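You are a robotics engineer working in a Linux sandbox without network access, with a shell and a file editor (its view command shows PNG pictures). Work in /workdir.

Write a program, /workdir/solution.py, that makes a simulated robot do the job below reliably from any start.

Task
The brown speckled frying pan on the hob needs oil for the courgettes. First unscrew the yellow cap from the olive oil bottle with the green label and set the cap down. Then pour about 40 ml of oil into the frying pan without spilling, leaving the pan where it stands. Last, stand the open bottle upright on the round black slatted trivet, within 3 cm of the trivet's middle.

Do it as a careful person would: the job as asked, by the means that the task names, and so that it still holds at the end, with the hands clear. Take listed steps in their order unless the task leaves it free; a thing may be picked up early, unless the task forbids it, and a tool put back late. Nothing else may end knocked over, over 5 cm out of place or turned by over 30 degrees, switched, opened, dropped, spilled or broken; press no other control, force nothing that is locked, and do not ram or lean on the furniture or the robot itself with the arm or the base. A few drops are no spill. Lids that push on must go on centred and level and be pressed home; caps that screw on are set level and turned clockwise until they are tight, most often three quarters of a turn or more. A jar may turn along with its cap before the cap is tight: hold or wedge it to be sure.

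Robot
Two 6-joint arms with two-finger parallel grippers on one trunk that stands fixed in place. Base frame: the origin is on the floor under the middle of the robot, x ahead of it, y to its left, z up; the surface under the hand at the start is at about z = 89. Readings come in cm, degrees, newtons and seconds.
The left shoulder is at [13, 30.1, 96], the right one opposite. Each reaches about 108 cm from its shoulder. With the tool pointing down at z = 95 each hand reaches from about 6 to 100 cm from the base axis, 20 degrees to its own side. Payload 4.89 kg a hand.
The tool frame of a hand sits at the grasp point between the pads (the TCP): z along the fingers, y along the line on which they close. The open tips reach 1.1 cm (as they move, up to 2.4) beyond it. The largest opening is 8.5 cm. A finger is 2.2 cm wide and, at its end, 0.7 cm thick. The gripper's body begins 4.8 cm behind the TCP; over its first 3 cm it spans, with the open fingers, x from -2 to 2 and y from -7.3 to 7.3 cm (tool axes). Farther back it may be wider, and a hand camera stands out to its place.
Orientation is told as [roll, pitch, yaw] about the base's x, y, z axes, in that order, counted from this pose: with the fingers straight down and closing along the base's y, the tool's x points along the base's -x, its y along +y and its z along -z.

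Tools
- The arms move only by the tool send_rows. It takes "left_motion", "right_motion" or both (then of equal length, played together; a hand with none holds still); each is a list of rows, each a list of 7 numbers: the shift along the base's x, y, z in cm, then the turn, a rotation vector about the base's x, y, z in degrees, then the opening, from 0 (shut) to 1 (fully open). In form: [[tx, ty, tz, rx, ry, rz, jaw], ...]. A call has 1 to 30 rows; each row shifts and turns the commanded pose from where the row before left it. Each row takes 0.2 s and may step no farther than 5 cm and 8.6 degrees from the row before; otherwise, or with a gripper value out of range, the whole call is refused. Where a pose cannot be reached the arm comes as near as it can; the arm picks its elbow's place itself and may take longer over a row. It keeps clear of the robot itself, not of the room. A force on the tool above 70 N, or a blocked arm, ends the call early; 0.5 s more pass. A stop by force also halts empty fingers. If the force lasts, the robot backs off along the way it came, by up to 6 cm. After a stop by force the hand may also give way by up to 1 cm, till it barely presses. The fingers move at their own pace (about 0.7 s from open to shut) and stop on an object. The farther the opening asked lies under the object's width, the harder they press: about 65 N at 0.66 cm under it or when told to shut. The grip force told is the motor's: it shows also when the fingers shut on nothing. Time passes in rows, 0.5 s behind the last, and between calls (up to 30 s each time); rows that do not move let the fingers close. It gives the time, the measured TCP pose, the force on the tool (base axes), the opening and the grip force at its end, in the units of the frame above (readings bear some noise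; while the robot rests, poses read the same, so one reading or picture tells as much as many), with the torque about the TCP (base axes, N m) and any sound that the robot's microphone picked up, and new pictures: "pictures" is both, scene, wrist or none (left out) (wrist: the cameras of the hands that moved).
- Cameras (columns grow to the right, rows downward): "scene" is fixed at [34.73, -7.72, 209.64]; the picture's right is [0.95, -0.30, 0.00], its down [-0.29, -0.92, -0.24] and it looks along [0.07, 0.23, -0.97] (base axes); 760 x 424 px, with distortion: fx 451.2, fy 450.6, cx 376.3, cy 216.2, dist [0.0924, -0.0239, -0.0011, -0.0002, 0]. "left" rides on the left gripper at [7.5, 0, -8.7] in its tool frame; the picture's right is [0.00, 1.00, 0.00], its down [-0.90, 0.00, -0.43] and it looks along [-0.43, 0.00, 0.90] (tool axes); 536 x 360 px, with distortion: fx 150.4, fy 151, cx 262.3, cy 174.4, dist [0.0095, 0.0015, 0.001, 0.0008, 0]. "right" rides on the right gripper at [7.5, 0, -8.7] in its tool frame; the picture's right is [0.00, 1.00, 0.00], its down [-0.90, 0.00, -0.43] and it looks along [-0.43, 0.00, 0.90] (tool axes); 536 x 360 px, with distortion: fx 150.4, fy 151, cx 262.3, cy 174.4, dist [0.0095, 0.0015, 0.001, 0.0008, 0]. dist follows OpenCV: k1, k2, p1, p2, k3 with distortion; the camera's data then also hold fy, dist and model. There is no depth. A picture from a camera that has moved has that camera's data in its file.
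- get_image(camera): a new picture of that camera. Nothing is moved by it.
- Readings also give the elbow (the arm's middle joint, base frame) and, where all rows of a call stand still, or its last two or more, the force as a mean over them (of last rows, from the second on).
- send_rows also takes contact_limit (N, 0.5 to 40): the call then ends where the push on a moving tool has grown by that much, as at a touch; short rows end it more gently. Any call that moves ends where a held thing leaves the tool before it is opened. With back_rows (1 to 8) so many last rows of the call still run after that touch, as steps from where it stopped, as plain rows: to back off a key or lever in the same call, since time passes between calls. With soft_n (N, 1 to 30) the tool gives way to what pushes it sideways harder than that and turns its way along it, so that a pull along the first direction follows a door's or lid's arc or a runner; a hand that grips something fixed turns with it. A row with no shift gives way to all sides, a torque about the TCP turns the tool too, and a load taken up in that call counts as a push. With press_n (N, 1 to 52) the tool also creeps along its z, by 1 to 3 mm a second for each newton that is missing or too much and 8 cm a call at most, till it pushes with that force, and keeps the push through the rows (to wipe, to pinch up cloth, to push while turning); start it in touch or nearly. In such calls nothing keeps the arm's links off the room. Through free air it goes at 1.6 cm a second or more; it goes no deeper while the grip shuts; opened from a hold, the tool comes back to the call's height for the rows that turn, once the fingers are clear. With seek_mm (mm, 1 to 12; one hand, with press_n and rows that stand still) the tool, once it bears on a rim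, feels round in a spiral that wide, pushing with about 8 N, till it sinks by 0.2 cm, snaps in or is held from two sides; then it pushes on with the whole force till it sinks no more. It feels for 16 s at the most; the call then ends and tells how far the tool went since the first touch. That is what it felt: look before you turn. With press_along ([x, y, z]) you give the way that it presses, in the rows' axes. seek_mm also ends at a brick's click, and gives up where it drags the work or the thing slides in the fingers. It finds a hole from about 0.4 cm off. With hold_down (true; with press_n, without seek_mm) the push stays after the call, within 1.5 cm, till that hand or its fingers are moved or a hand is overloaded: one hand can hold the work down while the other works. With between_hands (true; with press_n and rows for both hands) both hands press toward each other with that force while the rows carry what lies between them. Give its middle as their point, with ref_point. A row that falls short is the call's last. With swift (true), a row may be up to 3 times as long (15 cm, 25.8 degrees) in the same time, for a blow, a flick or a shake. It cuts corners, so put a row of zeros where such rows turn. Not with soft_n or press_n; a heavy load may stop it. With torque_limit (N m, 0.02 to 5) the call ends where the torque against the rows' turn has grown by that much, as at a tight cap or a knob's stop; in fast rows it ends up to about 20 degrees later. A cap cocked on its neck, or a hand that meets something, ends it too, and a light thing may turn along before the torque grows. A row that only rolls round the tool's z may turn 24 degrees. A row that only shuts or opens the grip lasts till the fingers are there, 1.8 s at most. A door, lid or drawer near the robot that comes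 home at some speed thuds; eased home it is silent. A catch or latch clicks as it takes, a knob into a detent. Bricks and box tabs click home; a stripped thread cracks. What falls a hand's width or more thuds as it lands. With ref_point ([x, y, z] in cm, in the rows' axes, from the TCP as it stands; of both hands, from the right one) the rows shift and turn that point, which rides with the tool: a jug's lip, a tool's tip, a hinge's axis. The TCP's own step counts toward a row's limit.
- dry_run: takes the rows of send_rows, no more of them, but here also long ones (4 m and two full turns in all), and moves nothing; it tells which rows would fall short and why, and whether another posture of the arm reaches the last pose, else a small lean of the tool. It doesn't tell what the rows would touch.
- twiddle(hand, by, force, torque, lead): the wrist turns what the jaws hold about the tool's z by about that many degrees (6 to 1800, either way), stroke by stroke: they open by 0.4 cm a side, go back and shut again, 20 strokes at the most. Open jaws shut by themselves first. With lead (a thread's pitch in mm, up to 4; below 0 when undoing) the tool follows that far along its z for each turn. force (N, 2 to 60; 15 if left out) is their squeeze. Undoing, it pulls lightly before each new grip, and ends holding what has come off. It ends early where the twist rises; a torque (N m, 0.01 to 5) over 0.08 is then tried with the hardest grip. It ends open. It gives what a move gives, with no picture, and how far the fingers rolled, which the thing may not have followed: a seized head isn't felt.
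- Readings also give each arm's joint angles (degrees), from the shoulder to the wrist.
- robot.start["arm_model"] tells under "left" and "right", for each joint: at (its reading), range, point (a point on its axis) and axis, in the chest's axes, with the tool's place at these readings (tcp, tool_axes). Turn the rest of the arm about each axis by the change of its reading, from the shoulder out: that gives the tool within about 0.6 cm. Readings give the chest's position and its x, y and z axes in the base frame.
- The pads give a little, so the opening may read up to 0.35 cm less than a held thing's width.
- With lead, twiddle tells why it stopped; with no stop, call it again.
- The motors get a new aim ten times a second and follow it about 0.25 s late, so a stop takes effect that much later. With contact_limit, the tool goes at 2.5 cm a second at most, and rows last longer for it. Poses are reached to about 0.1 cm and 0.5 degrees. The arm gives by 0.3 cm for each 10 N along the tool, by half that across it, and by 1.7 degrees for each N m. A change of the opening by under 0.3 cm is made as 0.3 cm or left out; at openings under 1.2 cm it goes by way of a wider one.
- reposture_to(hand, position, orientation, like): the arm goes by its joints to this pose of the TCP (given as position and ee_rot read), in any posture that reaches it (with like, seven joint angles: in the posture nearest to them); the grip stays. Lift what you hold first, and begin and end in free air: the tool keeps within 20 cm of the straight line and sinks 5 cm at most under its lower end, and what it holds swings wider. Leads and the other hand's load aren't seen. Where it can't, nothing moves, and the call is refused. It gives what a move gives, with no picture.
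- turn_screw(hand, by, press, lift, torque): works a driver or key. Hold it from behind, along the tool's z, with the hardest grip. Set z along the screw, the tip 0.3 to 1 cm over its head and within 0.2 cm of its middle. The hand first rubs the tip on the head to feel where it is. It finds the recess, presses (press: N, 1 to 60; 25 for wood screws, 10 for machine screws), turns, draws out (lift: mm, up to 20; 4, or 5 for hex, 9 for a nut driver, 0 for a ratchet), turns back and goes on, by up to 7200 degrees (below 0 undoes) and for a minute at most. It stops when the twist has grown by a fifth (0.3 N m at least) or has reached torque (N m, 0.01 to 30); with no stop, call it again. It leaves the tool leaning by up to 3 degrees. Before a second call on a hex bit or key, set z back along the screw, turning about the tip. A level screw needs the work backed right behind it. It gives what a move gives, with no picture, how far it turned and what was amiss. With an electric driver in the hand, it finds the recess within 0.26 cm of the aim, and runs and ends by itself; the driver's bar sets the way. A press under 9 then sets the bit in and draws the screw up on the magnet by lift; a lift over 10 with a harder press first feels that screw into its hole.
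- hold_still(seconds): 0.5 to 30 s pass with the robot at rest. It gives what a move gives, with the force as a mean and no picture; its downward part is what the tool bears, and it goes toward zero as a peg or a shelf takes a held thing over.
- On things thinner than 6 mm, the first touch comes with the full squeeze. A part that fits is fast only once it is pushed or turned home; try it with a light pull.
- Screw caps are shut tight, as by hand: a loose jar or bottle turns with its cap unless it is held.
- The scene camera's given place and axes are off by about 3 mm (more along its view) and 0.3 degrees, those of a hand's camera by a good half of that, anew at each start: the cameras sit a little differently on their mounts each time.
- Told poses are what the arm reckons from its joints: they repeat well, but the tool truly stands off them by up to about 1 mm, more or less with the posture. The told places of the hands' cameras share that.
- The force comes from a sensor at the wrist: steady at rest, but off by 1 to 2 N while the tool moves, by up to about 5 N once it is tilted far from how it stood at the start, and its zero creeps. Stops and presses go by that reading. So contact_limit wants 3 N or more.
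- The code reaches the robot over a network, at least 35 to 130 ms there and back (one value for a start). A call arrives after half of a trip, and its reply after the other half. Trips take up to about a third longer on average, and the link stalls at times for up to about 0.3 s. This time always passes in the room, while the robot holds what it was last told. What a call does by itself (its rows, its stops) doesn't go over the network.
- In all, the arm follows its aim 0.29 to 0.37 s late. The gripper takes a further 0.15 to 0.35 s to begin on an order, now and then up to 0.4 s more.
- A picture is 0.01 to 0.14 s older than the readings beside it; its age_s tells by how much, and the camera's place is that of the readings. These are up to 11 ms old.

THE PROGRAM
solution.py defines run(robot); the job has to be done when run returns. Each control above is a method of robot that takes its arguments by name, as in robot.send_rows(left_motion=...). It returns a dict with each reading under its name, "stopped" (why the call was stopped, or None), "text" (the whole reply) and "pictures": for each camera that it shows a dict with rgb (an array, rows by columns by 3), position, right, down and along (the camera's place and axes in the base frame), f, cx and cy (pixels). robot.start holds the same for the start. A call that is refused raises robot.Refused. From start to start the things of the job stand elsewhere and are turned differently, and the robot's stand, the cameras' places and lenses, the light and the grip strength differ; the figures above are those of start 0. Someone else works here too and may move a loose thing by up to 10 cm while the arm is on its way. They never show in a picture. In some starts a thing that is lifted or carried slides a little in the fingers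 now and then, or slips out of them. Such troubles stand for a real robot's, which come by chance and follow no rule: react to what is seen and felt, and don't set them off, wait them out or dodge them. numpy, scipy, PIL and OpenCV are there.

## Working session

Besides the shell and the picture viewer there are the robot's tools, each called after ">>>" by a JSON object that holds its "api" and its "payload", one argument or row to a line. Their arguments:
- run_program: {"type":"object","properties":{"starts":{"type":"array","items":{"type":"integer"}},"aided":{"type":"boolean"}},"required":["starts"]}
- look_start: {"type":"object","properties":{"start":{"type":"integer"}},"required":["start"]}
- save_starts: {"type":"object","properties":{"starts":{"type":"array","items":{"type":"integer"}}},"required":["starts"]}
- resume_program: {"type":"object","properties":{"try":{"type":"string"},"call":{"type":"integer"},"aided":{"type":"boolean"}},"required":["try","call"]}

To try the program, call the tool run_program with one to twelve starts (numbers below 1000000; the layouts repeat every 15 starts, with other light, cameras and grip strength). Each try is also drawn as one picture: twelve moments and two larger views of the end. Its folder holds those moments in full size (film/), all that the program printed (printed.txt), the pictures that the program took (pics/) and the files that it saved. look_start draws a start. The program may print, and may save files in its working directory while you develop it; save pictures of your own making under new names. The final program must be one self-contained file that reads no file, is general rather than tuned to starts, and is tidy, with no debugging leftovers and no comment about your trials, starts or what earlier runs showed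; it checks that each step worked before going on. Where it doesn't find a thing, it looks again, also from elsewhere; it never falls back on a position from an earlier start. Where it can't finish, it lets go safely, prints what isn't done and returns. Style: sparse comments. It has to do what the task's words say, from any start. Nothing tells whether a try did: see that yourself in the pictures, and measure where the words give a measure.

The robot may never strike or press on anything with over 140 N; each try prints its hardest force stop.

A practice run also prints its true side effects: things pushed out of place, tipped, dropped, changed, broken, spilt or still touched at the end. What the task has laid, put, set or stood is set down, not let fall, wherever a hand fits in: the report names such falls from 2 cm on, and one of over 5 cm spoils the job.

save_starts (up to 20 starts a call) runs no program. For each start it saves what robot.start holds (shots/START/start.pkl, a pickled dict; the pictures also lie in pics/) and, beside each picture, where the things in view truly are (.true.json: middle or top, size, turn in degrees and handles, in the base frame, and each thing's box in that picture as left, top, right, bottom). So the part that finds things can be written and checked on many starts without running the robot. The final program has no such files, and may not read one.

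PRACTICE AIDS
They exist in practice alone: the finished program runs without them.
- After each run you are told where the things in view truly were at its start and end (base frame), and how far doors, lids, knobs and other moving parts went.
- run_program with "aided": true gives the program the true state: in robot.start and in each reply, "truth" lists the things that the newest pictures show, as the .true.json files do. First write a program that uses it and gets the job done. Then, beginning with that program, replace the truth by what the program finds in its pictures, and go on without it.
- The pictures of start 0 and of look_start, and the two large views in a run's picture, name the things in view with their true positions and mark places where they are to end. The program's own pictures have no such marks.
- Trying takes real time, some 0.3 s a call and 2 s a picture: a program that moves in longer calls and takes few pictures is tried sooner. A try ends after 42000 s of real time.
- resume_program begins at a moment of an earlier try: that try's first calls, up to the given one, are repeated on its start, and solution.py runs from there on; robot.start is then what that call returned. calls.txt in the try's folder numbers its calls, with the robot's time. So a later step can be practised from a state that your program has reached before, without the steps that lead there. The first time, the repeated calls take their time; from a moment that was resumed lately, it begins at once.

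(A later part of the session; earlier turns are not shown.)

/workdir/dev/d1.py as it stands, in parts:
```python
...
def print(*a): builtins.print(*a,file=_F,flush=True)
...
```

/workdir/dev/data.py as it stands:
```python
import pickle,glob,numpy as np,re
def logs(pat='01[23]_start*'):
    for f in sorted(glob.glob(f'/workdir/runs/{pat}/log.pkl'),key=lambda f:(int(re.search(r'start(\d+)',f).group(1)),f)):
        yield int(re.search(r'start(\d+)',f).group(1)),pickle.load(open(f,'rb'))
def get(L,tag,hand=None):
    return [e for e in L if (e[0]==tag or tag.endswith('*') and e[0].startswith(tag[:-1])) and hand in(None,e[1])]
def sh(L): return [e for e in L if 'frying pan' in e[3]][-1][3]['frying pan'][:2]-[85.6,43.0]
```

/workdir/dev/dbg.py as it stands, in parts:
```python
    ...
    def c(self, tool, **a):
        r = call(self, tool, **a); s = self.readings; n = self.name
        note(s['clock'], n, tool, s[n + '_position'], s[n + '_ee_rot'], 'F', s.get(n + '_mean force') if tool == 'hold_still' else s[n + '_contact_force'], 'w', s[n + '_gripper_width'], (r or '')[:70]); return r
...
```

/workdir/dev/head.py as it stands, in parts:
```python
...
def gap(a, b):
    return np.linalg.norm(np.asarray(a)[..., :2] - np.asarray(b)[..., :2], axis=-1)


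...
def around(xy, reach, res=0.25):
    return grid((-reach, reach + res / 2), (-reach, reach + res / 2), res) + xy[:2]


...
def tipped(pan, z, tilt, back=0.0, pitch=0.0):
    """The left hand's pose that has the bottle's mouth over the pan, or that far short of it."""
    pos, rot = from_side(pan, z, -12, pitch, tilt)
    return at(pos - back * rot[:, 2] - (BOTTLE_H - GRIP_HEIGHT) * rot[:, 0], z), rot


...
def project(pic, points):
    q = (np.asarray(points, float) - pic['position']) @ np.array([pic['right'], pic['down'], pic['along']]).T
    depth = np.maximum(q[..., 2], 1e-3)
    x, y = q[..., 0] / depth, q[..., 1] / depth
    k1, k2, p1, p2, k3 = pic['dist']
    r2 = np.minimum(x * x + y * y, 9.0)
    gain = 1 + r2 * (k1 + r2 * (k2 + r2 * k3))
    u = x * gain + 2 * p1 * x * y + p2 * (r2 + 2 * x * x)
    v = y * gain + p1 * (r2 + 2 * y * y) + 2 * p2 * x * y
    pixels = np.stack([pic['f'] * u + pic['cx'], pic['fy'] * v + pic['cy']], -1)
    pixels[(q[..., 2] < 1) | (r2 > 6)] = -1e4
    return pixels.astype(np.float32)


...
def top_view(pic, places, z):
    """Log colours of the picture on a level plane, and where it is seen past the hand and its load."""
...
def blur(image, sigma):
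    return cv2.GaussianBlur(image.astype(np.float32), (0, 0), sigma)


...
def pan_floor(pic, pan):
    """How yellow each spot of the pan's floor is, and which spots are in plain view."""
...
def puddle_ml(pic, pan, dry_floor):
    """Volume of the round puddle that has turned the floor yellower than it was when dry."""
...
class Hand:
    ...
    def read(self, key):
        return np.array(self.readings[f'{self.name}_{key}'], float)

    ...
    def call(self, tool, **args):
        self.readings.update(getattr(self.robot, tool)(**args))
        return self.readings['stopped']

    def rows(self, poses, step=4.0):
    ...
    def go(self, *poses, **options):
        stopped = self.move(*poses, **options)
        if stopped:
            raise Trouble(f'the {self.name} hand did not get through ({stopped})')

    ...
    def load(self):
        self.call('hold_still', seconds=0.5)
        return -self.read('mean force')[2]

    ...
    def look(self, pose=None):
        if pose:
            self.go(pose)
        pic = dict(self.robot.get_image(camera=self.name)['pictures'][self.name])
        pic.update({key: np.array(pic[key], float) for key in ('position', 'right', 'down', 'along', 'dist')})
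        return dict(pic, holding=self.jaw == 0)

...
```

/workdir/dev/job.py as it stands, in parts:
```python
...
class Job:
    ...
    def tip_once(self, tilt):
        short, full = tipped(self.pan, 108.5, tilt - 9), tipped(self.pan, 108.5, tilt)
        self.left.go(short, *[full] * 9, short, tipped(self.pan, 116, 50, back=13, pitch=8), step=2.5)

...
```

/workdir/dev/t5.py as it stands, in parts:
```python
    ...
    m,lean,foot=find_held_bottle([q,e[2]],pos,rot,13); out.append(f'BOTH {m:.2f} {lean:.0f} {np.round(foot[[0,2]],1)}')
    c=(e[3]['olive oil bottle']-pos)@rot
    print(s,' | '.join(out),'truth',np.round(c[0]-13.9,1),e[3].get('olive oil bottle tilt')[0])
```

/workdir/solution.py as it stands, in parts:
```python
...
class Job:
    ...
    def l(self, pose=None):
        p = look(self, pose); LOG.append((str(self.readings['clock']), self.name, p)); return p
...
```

View /tmp/a.png

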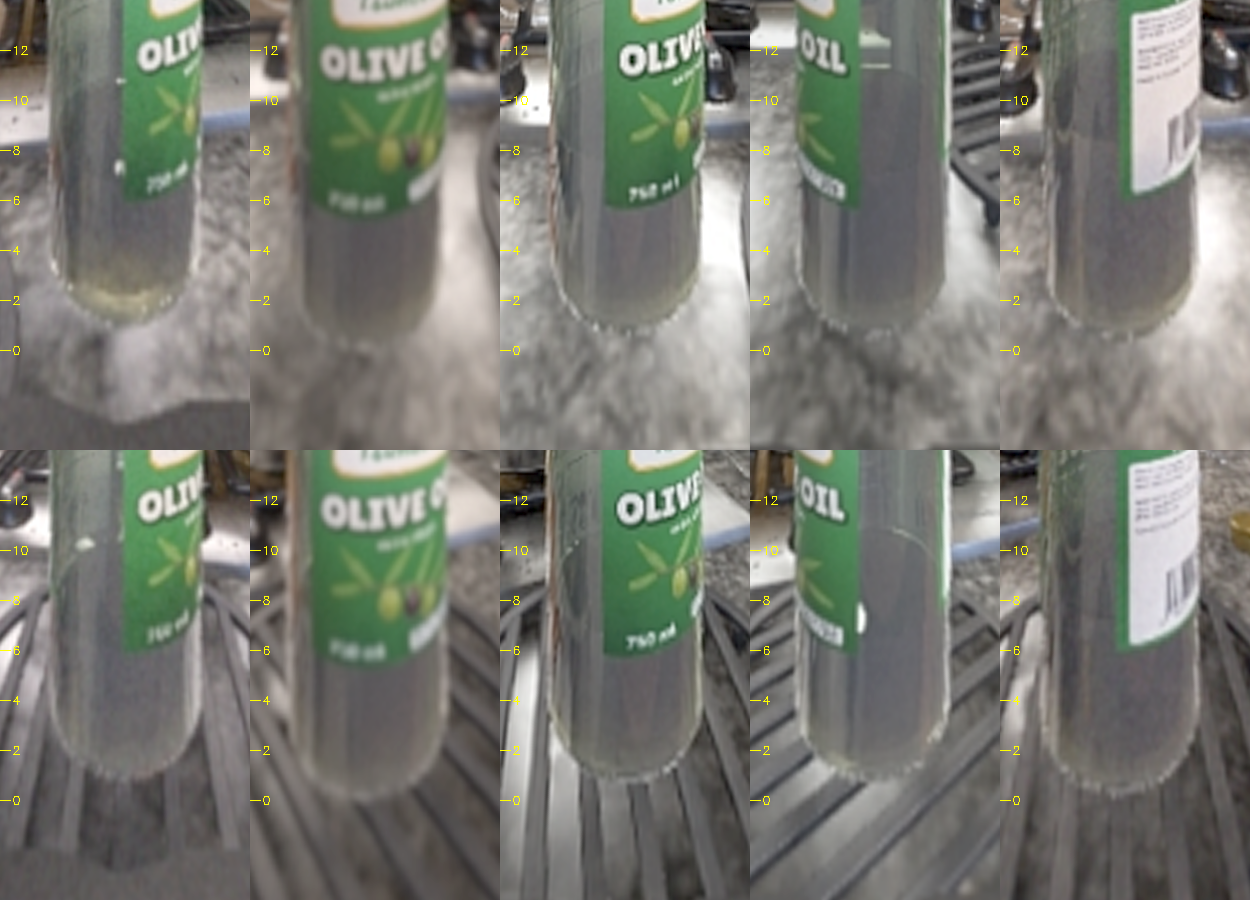

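```bash
cd /workdir/dev; python3 - <<'E'
from data import *; from head import *
ims=[]
for s,L in logs():
    if s in (4,7,8,11,12,13,14):
        for e in (get(L,'pre')[0],get(L,'end','left')[0]):
            p=dict(e[2]); p['dist']=np.array(p['dist'],float); c=e[3]['olive oil bottle']; u=c[:2]-p['position'][:2]; u/=np.linalg.norm(u); b=np.arctan2(u[1],u[0])
            Z,A=np.meshgrid(np.arange(10,0,-.025),np.radians(np.arange(-95,95,1.)),indexing='ij')
            pts=np.dstack([c[0]+3.5*np.cos(b-A),c[1]+3.5*np.sin(b-A),c[2]-13.9+Z]); px=project(p,pts)
            im=np.log(cv2.remap(p['rgb'],px[...,0],px[...,1],cv2.INTER_CUBIC).astype(np.float32)+8); im=cv2.blur(im,(9,3)); im=im-cv2.blur(im,(1,81)); im=(128+im*1200).clip(0,255).astype(np.uint8)
            for z in range(0,10): cv2.line(im,(0,int((10-z)*40)),(10,int((10-z)*40)),(255,255,0)); cv2.putText(im,str(z),(12,int((10-z)*40)+4),0,.4,(255,255,0))
            cv2.putText(im,str(s),(90,14),0,.5,(255,0,0)); ims.append(im)
cv2.imwrite('/tmp/a.png',np.vstack([np.hstack(ims[0::2]),np.hstack(ims[1::2])])[...,::-1])
E
```

```text
(no output)
```

View /tmp/a.png

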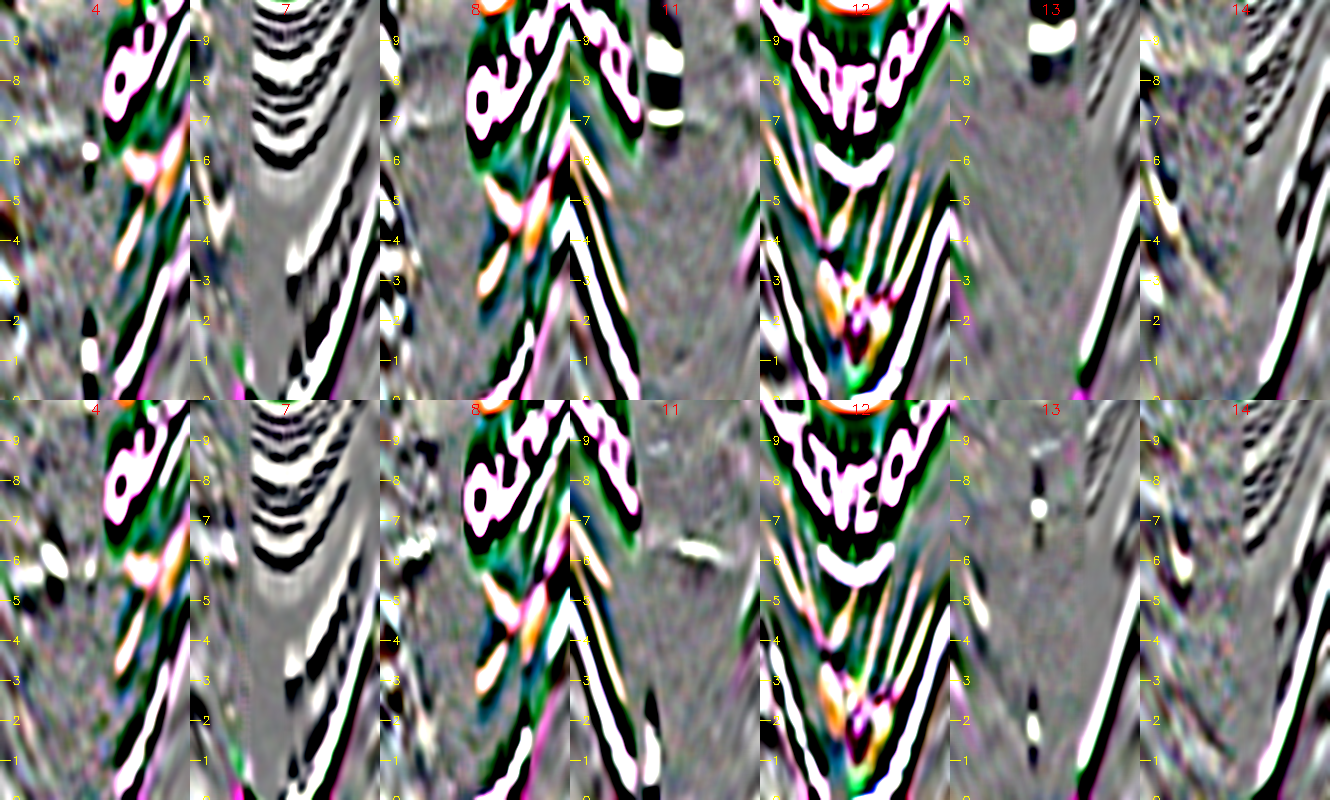

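```bash
cd /workdir/dev; cat e8.py cal.py; cat ../runs/010_start0/printed.txt | head -60; sed -n '60,85p' ../runs/014_start5/calls.txt; grep -n "TIP" -B2 ../runs/014_start5/notes.txt | cut -c1-130 | head -30
```

```text
def run(robot):
    b=Bot(robot); b.jaw={'left':0,'right':1}
    b.move('right',[60,-20,125],step=3)
    L=np.array([94,38.5,0.])
    def at(a,z,back=0,pitch=0,turn=4,**k):
        R=side(0,-a,pitch); P=L+[-back,0,0]-15.8*R[:,0]; P[2]=z; b.move('left',P,R,step=2,turn=turn,**k)
    b.still(WAIT)
    at(86,108.5,turn=6); robot.get_image(camera='scene'); at(ANG,108.5,turn=8)
    for k in range(N):
        r=b.last=robot.send_rows(left_motion=[[0,0,0,0,0,0,0]]*2,pictures='scene'); print('D',r['clock'],r['left_mean force'][2],r['pictures']['scene']['age_s'])
    at(70,108.5,turn=8)
from cam import *
import sys,glob
run=sys.argv[1]
D=np.array([[float(x) for x in l.split()[1:]] for l in open(run+'/printed.txt') if l.startswith('D ')])
fs=sorted(glob.glob(run+'/pics/*_scene.png'))[-len(D)-1:]
res=0.1
def feat(f):
    im=ortho(loadpic(f[:-4]),94,81,108,26,53,res).astype(np.float32)
    im=cv2.GaussianBlur(im,(0,0),2)+3
    return np.log(im[...,1]/im[...,2]),im[...,0]/im[...,1]>1.22
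f0,m0=feat(fs[0]); X,Y=np.meshgrid(np.arange(108,81,-res),np.arange(53,26,-res),indexing='ij')
A=[];vis=[]
for f in fs[1:]:
    ft,m=feat(f); ok=cv2.erode((m&m0).astype(np.uint8),np.ones((7,7)))>0; d=ft-f0
    ok&=np.hypot(X-94.5,Y-39.6)<11.5
    x,y,v=X[ok][::3],Y[ok][::3],d[ok][::3]; best=(-1,)
    for cx in np.arange(93,95.1,0.2):
        for cy in np.arange(37.5,41.5,0.2):
            r=np.hypot(x-cx,y-cy); o=np.argsort(r); c=np.cumsum(v[o]-0.16); k=np.argmax(c)
            if c[k]>best[0]: best=(c[k],cx,cy,r[o][k],np.median(v[o][:k+1]))
    A.append(np.pi*best[3]**2); vis.append(np.where(ok,np.clip(128+d*300,0,255),0).astype(np.uint8))
    print(np.round(best[1:],2),round(A[-1]),end=' | ')
A=np.array(A); print(); print(D[:,1],D[:,0])
g=(A>15)&(A<270); s=np.polyfit(A[g],D[g,1],1)[0]
print('thickness mm',s/9.81/0.915*1e4, 'range',A[g][[0,-1]])
cv2.imwrite('/tmp/o.png',cv2.resize(np.hstack(vis),None,fx=.6,fy=.6))
D 159.4 -5.13 0.081
D 160.5 -4.96 0.079
D 161.7 -4.83 0.067
D 162.8 -4.72 0.065
D 163.9 -4.62 0.073
D 165.1 -4.51 0.071
D 166.2 -4.51 0.119
D 167.3 -4.49 0.107
60 134.2 s send_rows
61 134.3 s get_image
62 140.2 s send_rows
63 141.1 s send_rows
64 141.3 s get_image
65 147.6 s send_rows
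66 148.5 s send_rows
67 148.6 s get_image
68 155.0 s send_rows
69 155.9 s send_rows
70 156.0 s get_image
71 162.4 s send_rows
72 163.3 s send_rows
73 163.4 s get_image
74 169.8 s send_rows
75 170.7 s send_rows
76 170.8 s get_image
77 177.1 s send_rows
78 178.0 s send_rows
79 178.2 s get_image
80 184.6 s send_rows
81 185.5 s send_rows
82 185.6 s get_image
83 191.3 s send_rows
84 192.7 s send_rows
85 192.8 s get_image
62-134.2 left send_rows [82.04, 31.09, 116.0] [79.7, 39.7, -108.7] F [1.4, 0.1, -6.2] w 7.35 
63-   find_pan (0.55537134, array([99.25, 40.  ]))
64:TIP 83.82000000000001
--
67-   find_pan (0.55184394, array([99.25, 40.  ]))
68-   puddle_ml 0.0
69:TIP 85.82000000000001
--
72-   find_pan (0.55873, array([99.25, 40.  ]))
73-   puddle_ml 0.0
74:TIP 87.82000000000001
--
77-   find_pan (0.5453166, array([99.25, 40.  ]))
78-   puddle_ml 0.0
79:TIP 89.82000000000001
--
82-   find_pan (0.5495053, array([99.25, 40.  ]))
83-   puddle_ml 0.0
84:TIP 91.82000000000001
--
87-   find_pan (0.5362801, array([99.25, 40.  ]))
88-   puddle_ml 16.37358821142864
89:TIP 92.23379947863721
--
92-   find_pan (0.5281675, array([99.25, 40.  ]))
93-   puddle_ml 31.030688736751035
94:TIP 92.13988146695486
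```

```bash
cd /workdir/dev; python3 - <<'E'
import glob,numpy as np
X=[];Y=[]
for f in glob.glob('/workdir/runs/01[23]_start*/notes.txt')+glob.glob('/workdir/runs/012_start*/printed.txt'):
    r=np.array([[float(l.split()[k]) for k in(2,4)] for l in open(f) if l.startswith('PULSE')])
    if len(r): X+=list(r[:,0]-r[:,0].mean()); Y+=list(r[:,1]-r[:,1].mean())
X,Y=np.array(X),np.array(Y); b=X@Y/(X@X); print('N per puddle-ml',b,'+-',(Y-b*X).std()/np.sqrt(X@X),'expected',.915*9.81e-3,len(X))
E
cat > e9.py <<'E'


def run(robot):
    import pickle
    job = Job(robot); job.pan = np.array([98.75, 40.75]); L = job.left; L.jaw = 0.0; LOG = []
    def snap(): LOG.append((str(L.readings['clock']), 'left', L.look()))
    for t in (0.5, 2, 3, 5, 10, 20):
        L.call('hold_still', seconds=t); snap()
    for _ in range(2):
        job.tip_once(84); L.go(tipped(job.pan, 116, 50, back=13, pitch=8)); snap()
    pickle.dump(LOG, open('log.pkl', 'wb'))
E
cat head.py job.py e9.py > ../solution.py
```

```text
N per puddle-ml 0.007067883110623902 +- 0.0009507925492747167 expected 0.00897615 104
```

>>> {"api": "resume_program", "payload": {
  "try": "014_start5",
  "call": 78
}}

```text
start 5: the program ran to its end; ended at 238 s after 18 calls; force stops 0; side effects: olive oil tipped; olive oil is still touched; picture: runs/015_start5/film.png
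truly, at the start (base frame, cm): olive oil bottle middle [35.8, 18.0, 102.9], turned -147.0 degrees; frying pan middle [90.6, 43.0, 97.2], turned 159.0 degrees; trivet top [38.3, -4.6, 90.8], turned -70.0 degrees; lid middle [35.8, 18.0, 116.1], turned -147.0 degrees; yellow gas valve middle [52.0, 55.9, 116.8], turned to 0.0 degrees (shut 0.0, open 90.0); straight courgette middle [43.6, -39.9, 91.5], turned -90.0 degrees
truly, at the end (base frame, cm): olive oil bottle middle [82.2, 32.7, 117.3], turned 138.0 degrees; frying pan middle [90.6, 43.0, 97.2], turned 159.0 degrees; trivet top [38.3, -4.6, 90.8], turned -70.0 degrees; tiny burner cap middle [76.3, 39.9, 91.9], turned -90.0 degrees; wok burner head middle [76.3, 39.9, 91.2], turned -90.0 degrees; wok pan support middle [88.2, 40.3, 91.5], turned -90.0 degrees; long burner cap middle [88.0, 16.3, 91.8], turned -90.0 degrees; long burner crown middle [88.0, 16.3, 91.2], turned -90.0 degrees; long-burner pan support middle [88.3, 16.4, 91.5], turned -90.0 degrees; front left knob middle [60.4, 32.4, 91.7], turned to 0.0 degrees (shut 0.0, open 170.0); back left knob middle [60.4, 24.4, 91.7], turned to 0.0 degrees (shut 0.0, open 170.0); middle knob middle [60.4, 16.4, 91.7], turned to 0.0 degrees (shut 0.0, open 170.0); straight courgette middle [43.6, -39.9, 91.5], turned -90.0 degrees; back right knob middle [60.4, 8.4, 91.7], turned to 0.0 degrees (shut 0.0, open 170.0); bamboo chopping board middle [118.4, 15.6, 111.5], turned -90.0 degrees; steel lid middle [76.3, -5.8, 103.8], turned -90.0 degrees
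truly, parts that move: yellow gas valve turns from 0 (shut) to 90 (open) degrees: 0 at the start, 0 to 0 on the way, 0 at the end; hood light switch slides from 0 (shut) to 20 (open) mm: 20 at the start, 20 to 20 on the way, 20 at the end; front left knob turns from 0 (shut) to 170 (open) degrees: 0 at the start, 0 to 0 on the way, 0 at the end; back left knob turns from 0 (shut) to 170 (open) degrees: 0 at the start, 0 to 0 on the way, 0 at the end; hood fan switch slides from 0 (shut) to 20 (open) mm: 0 at the start, 0 to 0 on the way, 0 at the end; middle knob turns from 0 (shut) to 170 (open) degrees: 0 at the start, 0 to 0 on the way, 0 at the end; back right knob turns from 0 (shut) to 170 (open) degrees: 0 at the start, 0 to 0 on the way, 0 at the end; front right knob turns from 0 (shut) to 170 (open) degrees: 0 at the start, 0 to 0 on the way, 0 at the end
```

```bash
cd /workdir/dev; cat > t13.py <<'E'
from head import *
import pickle,sys
def P(p,h=True):
    p=dict(p); p['dist']=np.array(p['dist'],float); p['holding']=h; return p
L0=pickle.load(open('/workdir/runs/014_start5/log.pkl','rb')); L=pickle.load(open(f'/workdir/runs/{sys.argv[1]}/log.pkl','rb')); pan=np.array([99.5,39.6])
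dry=pan_floor(P(L0[13][2]),pan); ims=[];ds=[]
for e in [L0[19]]+L:
    v=puddle_ml(P(e[2]),pan,dry); ch=pan_floor(P(e[2]),pan)[0]-dry[0]; print(e[0],round(v,1),np.round(puddle_ml.dbg,2),round((ch*dry[1]).sum()*.04,1))
    G=around(pan,11,.14)[::-1,::-1]; ims.append((np.exp(top_view(P(e[2]),G,94.2)[0])-8).clip(0,255).astype(np.uint8)[...,::-1])
    ds.append(cv2.resize(cv2.applyColorMap((ch[::-1,::-1]*500+40).clip(0,255).astype(np.uint8),cv2.COLORMAP_TURBO),ims[-1].shape[:2]))
cv2.imwrite('/tmp/a.png',np.vstack([np.hstack(ims),np.hstack(ds)]))
E
python3 t13.py 015_start5
```

```text
178.0 31.6 [7.63 0.29] 31.1
179.2 31.6 [7.58 0.28] 30.7
181.9 31.6 [7.6  0.29] 31.2
185.7 31.6 [7.57 0.29] 31.4
191.6 31.6 [7.63 0.29] 31.8
202.4 31.6 [7.55 0.29] 31.5
223.1 31.6 [7.57 0.29] 31.7
230.1 31.6 [7.62 0.29] 31.8
237.3 31.6 [7.57 0.29] 31.3
```

View /tmp/a.png

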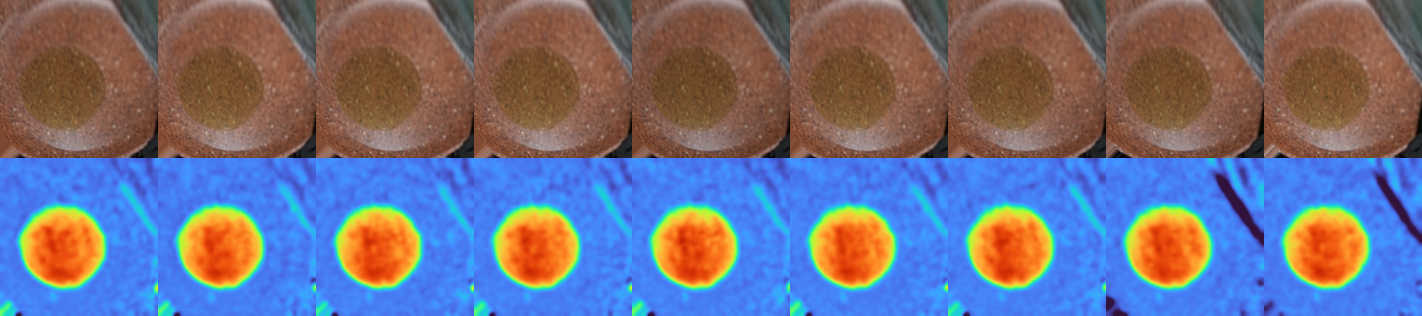

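```bash
cd /workdir/dev; cat > e10.py <<'E'


def run(robot):
    import pickle
    job = Job(robot); job.pan = np.array([99.5, 38.5]); L = job.left; L.jaw = 0.0; LOG = []; F = []; J = []
    def force(s=0.5):
        t0 = L.readings['clock']; L.call('hold_still', seconds=s); return (t0, L.readings['clock'], L.read('mean force')[2], L.read('wrist_torque').tolist())
    def scene():
        r = robot.get_image(camera='scene'); p = dict(r['pictures']['scene']); LOG.append((L.readings['clock'], r.get('clock'), p))
    dry = L.look()
    L.go(tipped(job.pan, 108.5, 84), step=2.5)
    for k in range(JUMPS):
        for d in (4, 0):
            L.call('send_rows', left_motion=L.rows([tipped(job.pan, 108.5, 84 + d)]))
        J.append(force()[2])
    L.call('hold_still', seconds=WAIT)
    L.go(tipped(job.pan, 108.5, 87)); scene(); F.append(force())
    L.call('send_rows', left_motion=L.rows([tipped(job.pan, 108.5, ANG)]))
    for k in range(N):
        scene(); F.append(force())
    scene()
    L.go(tipped(job.pan, 108.5, 87)); F.append(force()); scene()
    L.go(tipped(np.array([98.75, 40.75]), 116, 50, back=13, pitch=8), step=2.5); wet = L.look()
    print('J', J); print('F', [f[2] for f in F])
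    pickle.dump((LOG, F, dry, wet), open('log.pkl', 'wb'))
E
(cat head.py job.py e10.py; echo "JUMPS,WAIT,ANG,N=10,0.5,92.6,9") > ../solution.py
cat > cal2.py <<'E'
from head import *
import pickle,sys,head
pan=np.array([99.5,39.6]); out=[]
def view(p):
    q={k:(np.array(v,float) if k in('position','right','down','along','dist') else v) for k,v in p.items()}
    G=around(pan,11,.2); px=project(q,np.dstack([G,np.full(G.shape[:2],94.2)]))
    r,g,b=blur(np.log(cv2.remap(q['rgb'],px[...,0],px[...,1],cv2.INTER_CUBIC).astype(np.float32)+8),1.5).transpose(2,0,1)
    return g-b,(cv2.erode((r-g>.16).astype(np.uint8),np.ones((5,5)))>0)&(gap(G,pan)<11)
ims=[]
for run in sys.argv[1:]:
    LOG,F,dry,wet=pickle.load(open(f'/workdir/runs/{run}/log.pkl','rb'))
    d,m0=view(LOG[0][2]); A=[];T=[];row=[]
    for t,t2,p in LOG[1:]:
        v,m=view(p); head.pan_floor=lambda *a:(v,None); A.append(puddle_ml(None,pan,(d,m0&m))/.31); T.append((t2 or t+.1)-p['age_s'])
        row.append(cv2.applyColorMap((((v-d)*500+40)*(m0&m)).clip(0,255).astype(np.uint8)[::-1,::-1],cv2.COLORMAP_TURBO))
    head.pan_floor=pan_floor; ims.append(np.hstack(row[:11]+[row[0]*0]*max(0,11-len(row))))
    A,T=np.array(A),np.array(T); f=np.array([x[:3] for x in F[1:-1]])
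    print(run,'area',A.round(),'wrist view area',round(puddle_ml(wet,pan,pan_floor(dry,pan))/.31),'F',[float(x[2]) for x in F])
    res=[]
    for lag in(.0,.25,.5,.75):
        a=np.interp(f[:,1]-lag,T[:-1],A[:-1]); res.append(round((f[-1,2]-f[0,2])/(a[-1]-a[0])/.008976,3))
    print('   depth for lag 0/.25/.5/.75',res,'dA',round(a[-1]-a[0]),'dt',round(f[-1,1]-f[0,1],1))
cv2.imwrite('/tmp/a.png',np.vstack(ims))
E
```

```text
(no output)
```

>>> {"api": "resume_program", "payload": {
  "try": "014_start5",
  "call": 61
}}

```text
start 5: the program ran to its end; ended at 188 s after 61 calls; force stops 0; side effects: olive oil tipped; olive oil is still touched; picture: runs/016_start5/film.png
truly, at the start (base frame, cm): olive oil bottle middle [35.8, 18.0, 102.9], turned -147.0 degrees; frying pan middle [90.6, 43.0, 97.2], turned 159.0 degrees; trivet top [38.3, -4.6, 90.8], turned -70.0 degrees; lid middle [35.8, 18.0, 116.1], turned -147.0 degrees; yellow gas valve middle [52.0, 55.9, 116.8], turned to 0.0 degrees (shut 0.0, open 90.0); straight courgette middle [43.6, -39.9, 91.5], turned -90.0 degrees
truly, at the end (base frame, cm): olive oil bottle middle [82.3, 33.3, 118.0], turned 135.0 degrees; frying pan middle [90.6, 43.0, 97.2], turned 159.0 degrees; trivet top [38.3, -4.6, 90.8], turned -70.0 degrees; tiny burner cap middle [76.3, 39.9, 91.9], turned -90.0 degrees; wok burner head middle [76.3, 39.9, 91.2], turned -90.0 degrees; wok pan support middle [88.2, 40.3, 91.5], turned -90.0 degrees; long burner cap middle [88.0, 16.3, 91.8], turned -90.0 degrees; long burner crown middle [88.0, 16.3, 91.2], turned -90.0 degrees; long-burner pan support middle [88.3, 16.4, 91.5], turned -90.0 degrees; front left knob middle [60.4, 32.4, 91.7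], turned to 0.0 degrees (shut 0.0, open 170.0); back left knob middle [60.4, 24.4, 91.7], turned to 0.0 degrees (shut 0.0, open 170.0); middle knob middle [60.4, 16.4, 91.7], turned to 0.0 degrees (shut 0.0, open 170.0); straight courgette middle [43.6, -39.9, 91.5], turned -90.0 degrees; back right knob middle [60.4, 8.4, 91.7], turned to 0.0 degrees (shut 0.0, open 170.0); steel lid middle [76.3, -5.8, 103.8], turned -90.0 degrees; bamboo chopping board middle [118.4, 15.6, 111.5], turned -90.0 degrees
truly, parts that move: yellow gas valve turns from 0 (shut) to 90 (open) degrees: 0 at the start, 0 to 0 on the way, 0 at the end; hood light switch slides from 0 (shut) to 20 (open) mm: 20 at the start, 20 to 20 on the way, 20 at the end; front left knob turns from 0 (shut) to 170 (open) degrees: 0 at the start, 0 to 0 on the way, 0 at the end; back left knob turns from 0 (shut) to 170 (open) degrees: 0 at the start, 0 to 0 on the way, 0 at the end; hood fan switch slides from 0 (shut) to 20 (open) mm: 0 at the start, 0 to 0 on the way, 0 at the end; middle knob turns from 0 (shut) to 170 (open) degrees: 0 at the start, 0 to 0 on the way, 0 at the end; back right knob turns from 0 (shut) to 170 (open) degrees: 0 at the start, 0 to 0 on the way, 0 at the end; front right knob turns from 0 (shut) to 170 (open) degrees: 0 at the start, 0 to 0 on the way, 0 at the end
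J [np.float64(-6.28), np.float64(-6.57), np.float64(-6.13), np.float64(-6.82), np.float64(-6.83), np.float64(-6.45), np.float64(-6.9), np.float64(-6.36), np.float64(-6.58), np.float64(-6.61)]
F [np.float64(-6.6), np.float64(-6.58), np.float64(-6.5), np.float64(-6.4), np.float64(-6.31), np.float64(-6.28), np.float64(-6.24), np.float64(-6.19), np.float64(-6.14), np.float64(-6.1), np.float64(-5.99)]
```

```bash
cd /workdir/dev; python3 cal2.py 016_start5; tail -32 ../runs/016_start5/calls.txt | head -14
```

```text
016_start5 area [  0.  43.  82. 111. 138. 161. 185. 203. 213. 232. 246.] wrist view area 269 F [-6.6, -6.58, -6.5, -6.4, -6.31, -6.28, -6.24, -6.19, -6.14, -6.1, -5.99]
   depth for lag 0/.25/.5/.75 [np.float64(0.28), np.float64(0.274), np.float64(0.268), np.float64(0.262)] dA 204 dt 10.1
91 165.1 s send_rows
92 166.0 s send_rows
93 167.1 s hold_still
94 168.2 s hold_still
95 169.2 s send_rows
96 169.3 s get_image
97 170.4 s hold_still
98 171.3 s send_rows
99 171.5 s get_image
100 172.6 s hold_still
101 172.7 s get_image
102 173.9 s hold_still
103 174.0 s get_image
104 175.2 s hold_still
```

View /tmp/a.png

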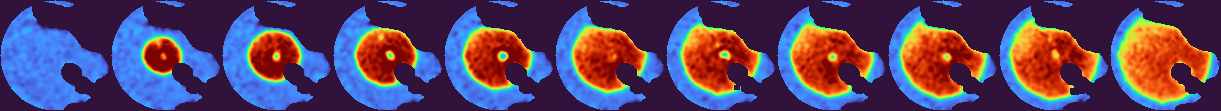

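```bash
cd /workdir/dev; sed -i "s/    print('J', J); print('F', \[f\[2\] for f in F\])//" e10.py; (cat head.py job.py e10.py; echo "JUMPS,WAIT,ANG,N=0,1.7,93.2,6") > ../solution.py
```

```text
(no output)
```

>>> {"api": "resume_program", "payload": {
  "try": "014_start5",
  "call": 61
}}

```text
start 5: the program ran to its end; ended at 156 s after 25 calls; force stops 0; side effects: olive oil tipped; olive oil is still touched; picture: runs/017_start5/film.png
truly, at the start (base frame, cm): olive oil bottle middle [35.8, 18.0, 102.9], turned -147.0 degrees; frying pan middle [90.6, 43.0, 97.2], turned 159.0 degrees; trivet top [38.3, -4.6, 90.8], turned -70.0 degrees; lid middle [35.8, 18.0, 116.1], turned -147.0 degrees; yellow gas valve middle [52.0, 55.9, 116.8], turned to 0.0 degrees (shut 0.0, open 90.0); straight courgette middle [43.6, -39.9, 91.5], turned -90.0 degrees
truly, at the end (base frame, cm): olive oil bottle middle [82.4, 33.4, 117.9], turned 135.0 degrees; frying pan middle [90.6, 43.0, 97.2], turned 159.0 degrees; trivet top [38.3, -4.6, 90.8], turned -70.0 degrees; tiny burner cap middle [76.3, 39.9, 91.9], turned -90.0 degrees; wok burner head middle [76.3, 39.9, 91.2], turned -90.0 degrees; wok pan support middle [88.2, 40.3, 91.5], turned -90.0 degrees; long burner cap middle [88.0, 16.3, 91.8], turned -90.0 degrees; long burner crown middle [88.0, 16.3, 91.2], turned -90.0 degrees; long-burner pan support middle [88.3, 16.4, 91.5], turned -90.0 degrees; front left knob middle [60.4, 32.4, 91.7], turned to 0.0 degrees (shut 0.0, open 170.0); back left knob middle [60.4, 24.4, 91.7], turned to 0.0 degrees (shut 0.0, open 170.0); middle knob middle [60.4, 16.4, 91.7], turned to 0.0 degrees (shut 0.0, open 170.0); straight courgette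 middle [43.6, -39.9, 91.5], turned -90.0 degrees; back right knob middle [60.4, 8.4, 91.7], turned to 0.0 degrees (shut 0.0, open 170.0); bamboo chopping board middle [118.4, 15.6, 111.5], turned -90.0 degrees; steel lid middle [76.3, -5.8, 103.8], turned -90.0 degrees
truly, parts that move: yellow gas valve turns from 0 (shut) to 90 (open) degrees: 0 at the start, 0 to 0 on the way, 0 at the end; hood light switch slides from 0 (shut) to 20 (open) mm: 20 at the start, 20 to 20 on the way, 20 at the end; front left knob turns from 0 (shut) to 170 (open) degrees: 0 at the start, 0 to 0 on the way, 0 at the end; back left knob turns from 0 (shut) to 170 (open) degrees: 0 at the start, 0 to 0 on the way, 0 at the end; hood fan switch slides from 0 (shut) to 20 (open) mm: 0 at the start, 0 to 0 on the way, 0 at the end; middle knob turns from 0 (shut) to 170 (open) degrees: 0 at the start, 0 to 0 on the way, 0 at the end; back right knob turns from 0 (shut) to 170 (open) degrees: 0 at the start, 0 to 0 on the way, 0 at the end; front right knob turns from 0 (shut) to 170 (open) degrees: 0 at the start, 0 to 0 on the way, 0 at the end
```

```bash
cd /workdir/dev; (cat head.py job.py e10.py; echo "JUMPS,WAIT,ANG,N=1,9.3,92.8,6") > ../solution.py
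```

```text
(no output)
```

>>> {"api": "resume_program", "payload": {
  "try": "014_start5",
  "call": 61
}}

```text
start 5: the program ran to its end; ended at 165 s after 28 calls; force stops 0; side effects: olive oil tipped; olive oil is still touched; picture: runs/018_start5/film.png
truly, at the start (base frame, cm): olive oil bottle middle [35.8, 18.0, 102.9], turned -147.0 degrees; frying pan middle [90.6, 43.0, 97.2], turned 159.0 degrees; trivet top [38.3, -4.6, 90.8], turned -70.0 degrees; lid middle [35.8, 18.0, 116.1], turned -147.0 degrees; yellow gas valve middle [52.0, 55.9, 116.8], turned to 0.0 degrees (shut 0.0, open 90.0); straight courgette middle [43.6, -39.9, 91.5], turned -90.0 degrees
truly, at the end (base frame, cm): olive oil bottle middle [82.0, 32.4, 117.1], turned 140.0 degrees; frying pan middle [90.6, 43.0, 97.2], turned 159.0 degrees; trivet top [38.3, -4.6, 90.8], turned -70.0 degrees; tiny burner cap middle [76.3, 39.9, 91.9], turned -90.0 degrees; wok burner head middle [76.3, 39.9, 91.2], turned -90.0 degrees; wok pan support middle [88.2, 40.3, 91.5], turned -90.0 degrees; long burner cap middle [88.0, 16.3, 91.8], turned -90.0 degrees; long burner crown middle [88.0, 16.3, 91.2], turned -90.0 degrees; long-burner pan support middle [88.3, 16.4, 91.5], turned -90.0 degrees; front left knob middle [60.4, 32.4, 91.7], turned to 0.0 degrees (shut 0.0, open 170.0); back left knob middle [60.4, 24.4, 91.7], turned to 0.0 degrees (shut 0.0, open 170.0); middle knob middle [60.4, 16.4, 91.7], turned to 0.0 degrees (shut 0.0, open 170.0); straight courgette middle [43.6, -39.9, 91.5], turned -90.0 degrees; back right knob middle [60.4, 8.4, 91.7], turned to 0.0 degrees (shut 0.0, open 170.0); bamboo chopping board middle [118.4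, 15.6, 111.5], turned -90.0 degrees; steel lid middle [76.3, -5.8, 103.8], turned -90.0 degrees
truly, parts that move: yellow gas valve turns from 0 (shut) to 90 (open) degrees: 0 at the start, 0 to 0 on the way, 0 at the end; front left knob turns from 0 (shut) to 170 (open) degrees: 0 at the start, 0 to 0 on the way, 0 at the end; back left knob turns from 0 (shut) to 170 (open) degrees: 0 at the start, 0 to 0 on the way, 0 at the end; middle knob turns from 0 (shut) to 170 (open) degrees: 0 at the start, 0 to 0 on the way, 0 at the end; back right knob turns from 0 (shut) to 170 (open) degrees: 0 at the start, 0 to 0 on the way, 0 at the end
```

```bash
cd /workdir/dev; (cat head.py job.py e10.py; echo "JUMPS,WAIT,ANG,N=2,17.1,93.0,6") > ../solution.py
```

```text
(no output)
```

>>> {"api": "resume_program", "payload": {
  "try": "014_start5",
  "call": 61
}}

```text
start 5: the program ran to its end; ended at 176 s after 31 calls; force stops 0; side effects: olive oil tipped; olive oil is still touched; picture: runs/019_start5/film.png
truly, at the start (base frame, cm): olive oil bottle middle [35.8, 18.0, 102.9], turned -147.0 degrees; frying pan middle [90.6, 43.0, 97.2], turned 159.0 degrees; trivet top [38.3, -4.6, 90.8], turned -70.0 degrees; lid middle [35.8, 18.0, 116.1], turned -147.0 degrees; yellow gas valve middle [52.0, 55.9, 116.8], turned to 0.0 degrees (shut 0.0, open 90.0); straight courgette middle [43.6, -39.9, 91.5], turned -90.0 degrees
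truly, at the end (base frame, cm): olive oil bottle middle [82.4, 33.3, 117.9], turned 137.0 degrees; frying pan middle [90.6, 43.0, 97.2], turned 159.0 degrees; trivet top [38.3, -4.6, 90.8], turned -70.0 degrees; tiny burner cap middle [76.3, 39.9, 91.9], turned -90.0 degrees; wok burner head middle [76.3, 39.9, 91.2], turned -90.0 degrees; wok pan support middle [88.2, 40.2, 91.5], turned -90.0 degrees; long burner cap middle [88.0, 16.3, 91.8], turned -90.0 degrees; long burner crown middle [88.0, 16.3, 91.2], turned -90.0 degrees; long-burner pan support middle [88.3, 16.4, 91.5], turned -90.0 degrees; front left knob middle [60.4, 32.4, 91.7], turned to 0.0 degrees (shut 0.0, open 170.0); back left knob middle [60.4, 24.4, 91.7], turned to 0.0 degrees (shut 0.0, open 170.0); middle knob middle [60.4, 16.4, 91.7], turned to 0.0 degrees (shut 0.0, open 170.0); straight courgette middle [43.6, -39.9, 91.5], turned -90.0 degrees; back right knob middle [60.4, 8.4, 91.7], turned to 0.0 degrees (shut 0.0, open 170.0); bamboo chopping board middle [118.4, 15.6, 111.5], turned -90.0 degrees; steel lid middle [76.3, -5.8, 103.8], turned -90.0 degrees
truly, parts that move: yellow gas valve turns from 0 (shut) to 90 (open) degrees: 0 at the start, 0 to 0 on the way, 0 at the end; front left knob turns from 0 (shut) to 170 (open) degrees: 0 at the start, 0 to 0 on the way, 0 at the end; back left knob turns from 0 (shut) to 170 (open) degrees: 0 at the start, 0 to 0 on the way, 0 at the end; middle knob turns from 0 (shut) to 170 (open) degrees: 0 at the start, 0 to 0 on the way, 0 at the end; back right knob turns from 0 (shut) to 170 (open) degrees: 0 at the start, 0 to 0 on the way, 0 at the end
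```

```bash
cd /workdir/dev; (cat head.py job.py e10.py; echo "JUMPS,WAIT,ANG,N=3,28.4,92.7,7") > ../solution.py
```

```text
(no output)
```

>>> {"api": "resume_program", "payload": {
  "try": "014_start5",
  "call": 61
}}

```text
start 5: the program ran to its end; ended at 191 s after 36 calls; force stops 0; side effects: olive oil tipped; olive oil is still touched; picture: runs/020_start5/film.png
truly, at the start (base frame, cm): olive oil bottle middle [35.8, 18.0, 102.9], turned -147.0 degrees; frying pan middle [90.6, 43.0, 97.2], turned 159.0 degrees; trivet top [38.3, -4.6, 90.8], turned -70.0 degrees; lid middle [35.8, 18.0, 116.1], turned -147.0 degrees; yellow gas valve middle [52.0, 55.9, 116.8], turned to 0.0 degrees (shut 0.0, open 90.0); straight courgette middle [43.6, -39.9, 91.5], turned -90.0 degrees
truly, at the end (base frame, cm): olive oil bottle middle [82.4, 33.3, 117.9], turned 134.0 degrees; frying pan middle [90.6, 43.0, 97.2], turned 159.0 degrees; trivet top [38.3, -4.6, 90.8], turned -70.0 degrees; tiny burner cap middle [76.3, 39.9, 91.9], turned -90.0 degrees; wok burner head middle [76.3, 39.9, 91.2], turned -90.0 degrees; wok pan support middle [88.2, 40.3, 91.5], turned -90.0 degrees; long burner cap middle [88.0, 16.3, 91.8], turned -90.0 degrees; long burner crown middle [88.0, 16.3, 91.2], turned -90.0 degrees; long-burner pan support middle [88.3, 16.4, 91.5], turned -90.0 degrees; front left knob middle [60.4, 32.4, 91.7], turned to 0.0 degrees (shut 0.0, open 170.0); back left knob middle [60.4, 24.4, 91.7], turned to 0.0 degrees (shut 0.0, open 170.0); middle knob middle [60.4, 16.4, 91.7], turned to 0.0 degrees (shut 0.0, open 170.0); straight courgette middle [43.6, -39.9, 91.5], turned -90.0 degrees; back right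 knob middle [60.4, 8.4, 91.7], turned to 0.0 degrees (shut 0.0, open 170.0); bamboo chopping board middle [118.4, 15.6, 111.5], turned -90.0 degrees; steel lid middle [76.3, -5.8, 103.8], turned -90.0 degrees
truly, parts that move: yellow gas valve turns from 0 (shut) to 90 (open) degrees: 0 at the start, 0 to 0 on the way, 0 at the end; front left knob turns from 0 (shut) to 170 (open) degrees: 0 at the start, 0 to 0 on the way, 0 at the end; back left knob turns from 0 (shut) to 170 (open) degrees: 0 at the start, 0 to 0 on the way, 0 at the end; middle knob turns from 0 (shut) to 170 (open) degrees: 0 at the start, 0 to 0 on the way, 0 at the end; back right knob turns from 0 (shut) to 170 (open) degrees: 0 at the start, 0 to 0 on the way, 0 at the end
```

```bash
cd /workdir/dev; python3 cal2.py $(ls ../runs | grep -E '^0(1[6-9]|20)_') | sed 's/np.float64//g'
```

```text
016_start5 area [  0.  43.  82. 111. 138. 161. 185. 203. 213. 232. 246.] wrist view area 269 F [-6.6, -6.58, -6.5, -6.4, -6.31, -6.28, -6.24, -6.19, -6.14, -6.1, -5.99]
   depth for lag 0/.25/.5/.75 [(0.28), (0.274), (0.268), (0.262)] dA 204 dt 10.1
017_start5 area [ 51.  98. 143. 182. 213. 233. 260. 278.] wrist view area 265 F [-6.63, -6.39, -6.31, -6.26, -6.17, -6.1, -6.04, -5.83]
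   depth for lag 0/.25/.5/.75 [(0.24), (0.234), (0.229), (0.224)] dA 174 dt 6.4
018_start5 area [  0.  41.  76. 102. 129. 153. 176. 200.] wrist view area 155 F [-7.04, -6.69, -6.6, -6.53, -6.5, -6.46, -6.4, -6.42]
   depth for lag 0/.25/.5/.75 [(0.238), (0.232), (0.226), (0.221)] dA 146 dt 6.3
019_start5 area [  0.  59. 107. 143. 174. 205. 226. 243.] wrist view area 260 F [-6.64, -6.57, -6.46, -6.3, -6.29, -6.17, -6.11, -6.01]
   depth for lag 0/.25/.5/.75 [(0.302), (0.289), (0.277), (0.266)] dA 193 dt 6.3
020_start5 area [  0.  52.  91. 127. 152. 176. 203. 215. 247.] wrist view area 226 F [-6.85, -7.08, -6.97, -6.86, -6.77, -6.73, -6.75, -6.68, -6.15]
   depth for lag 0/.25/.5/.75 [(0.269), (0.256), (0.244), (0.234)] dA 191 dt 7.6
```

```bash
cd /workdir/dev; stat -c '%y %n' ../runs/01[4-9]_*/film.png ../runs/020_*/film.png ../runs/01[4-9]_*/log.pkl | cut -c6-19,36-; cat > t14.py <<'E'
from head import *
import pickle
pan=np.array([99.5,39.6]); rows=[]
for run in('016','017','018','019','020'):
    LOG,F,dry,wet=pickle.load(open(f'/workdir/runs/{run}_start5/log.pkl','rb'))
    d=pan_floor(dry,pan); ch=pan_floor(wet,pan)[0]-d[0]; G=around(pan,11,.1)[::-1,::-1]
    a=(np.exp(top_view(wet,G,94.2)[0])-8).clip(0,255).astype(np.uint8)[...,::-1]
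    b=cv2.resize(cv2.applyColorMap(((ch*500+40)*d[1])[::-1,::-1].clip(0,255).astype(np.uint8),cv2.COLORMAP_TURBO),a.shape[:2])
    sc=[]
    for k in(-2,-1):
        q={k:(np.array(v,float) if k in('position','right','down','along','dist') else v) for k,v in LOG[k][2].items()}; q['holding']=False
        sc.append((np.exp(top_view(q,G,94.2)[0])-8).clip(0,255).astype(np.uint8)[...,::-1])
    rows.append(np.vstack([a,b]+sc)); print(run,puddle_ml(wet,pan,d)/.31,np.round(puddle_ml.dbg,2))
cv2.imwrite('/tmp/a.png',np.hstack(rows))
E
python3 t14.py
```

```text
01-01 00:00:00 ../runs/014_start3/film.png
01-01 00:00:00 ../runs/014_start5/film.png
01-01 00:00:00 ../runs/015_start5/film.png
01-01 00:00:00 ../runs/016_start5/film.png
01-01 00:00:00 ../runs/017_start5/film.png
01-01 00:00:00 ../runs/018_start5/film.png
01-01 00:00:00 ../runs/019_start5/film.png
01-01 00:00:00 ../runs/020_start5/film.png
12-30 13:24:05 ../runs/014_start3/log.pkl
12-30 13:40:51 ../runs/014_start5/log.pkl
12-30 14:46:28 ../runs/015_start5/log.pkl
12-30 16:19:11 ../runs/016_start5/log.pkl
12-30 19:03:26 ../runs/017_start5/log.pkl
12-30 19:47:21 ../runs/018_start5/log.pkl
12-30 20:41:02 ../runs/019_start5/log.pkl
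016 269.17951254120396 [5.99 0.25]
017 264.9619244037617 [6.51 0.32]
018 154.9512036566794 [4.77 0.18]
019 260.3516371846161 [5.52 0.29]
020 226.19467105846135 [6.23 0.26]
```

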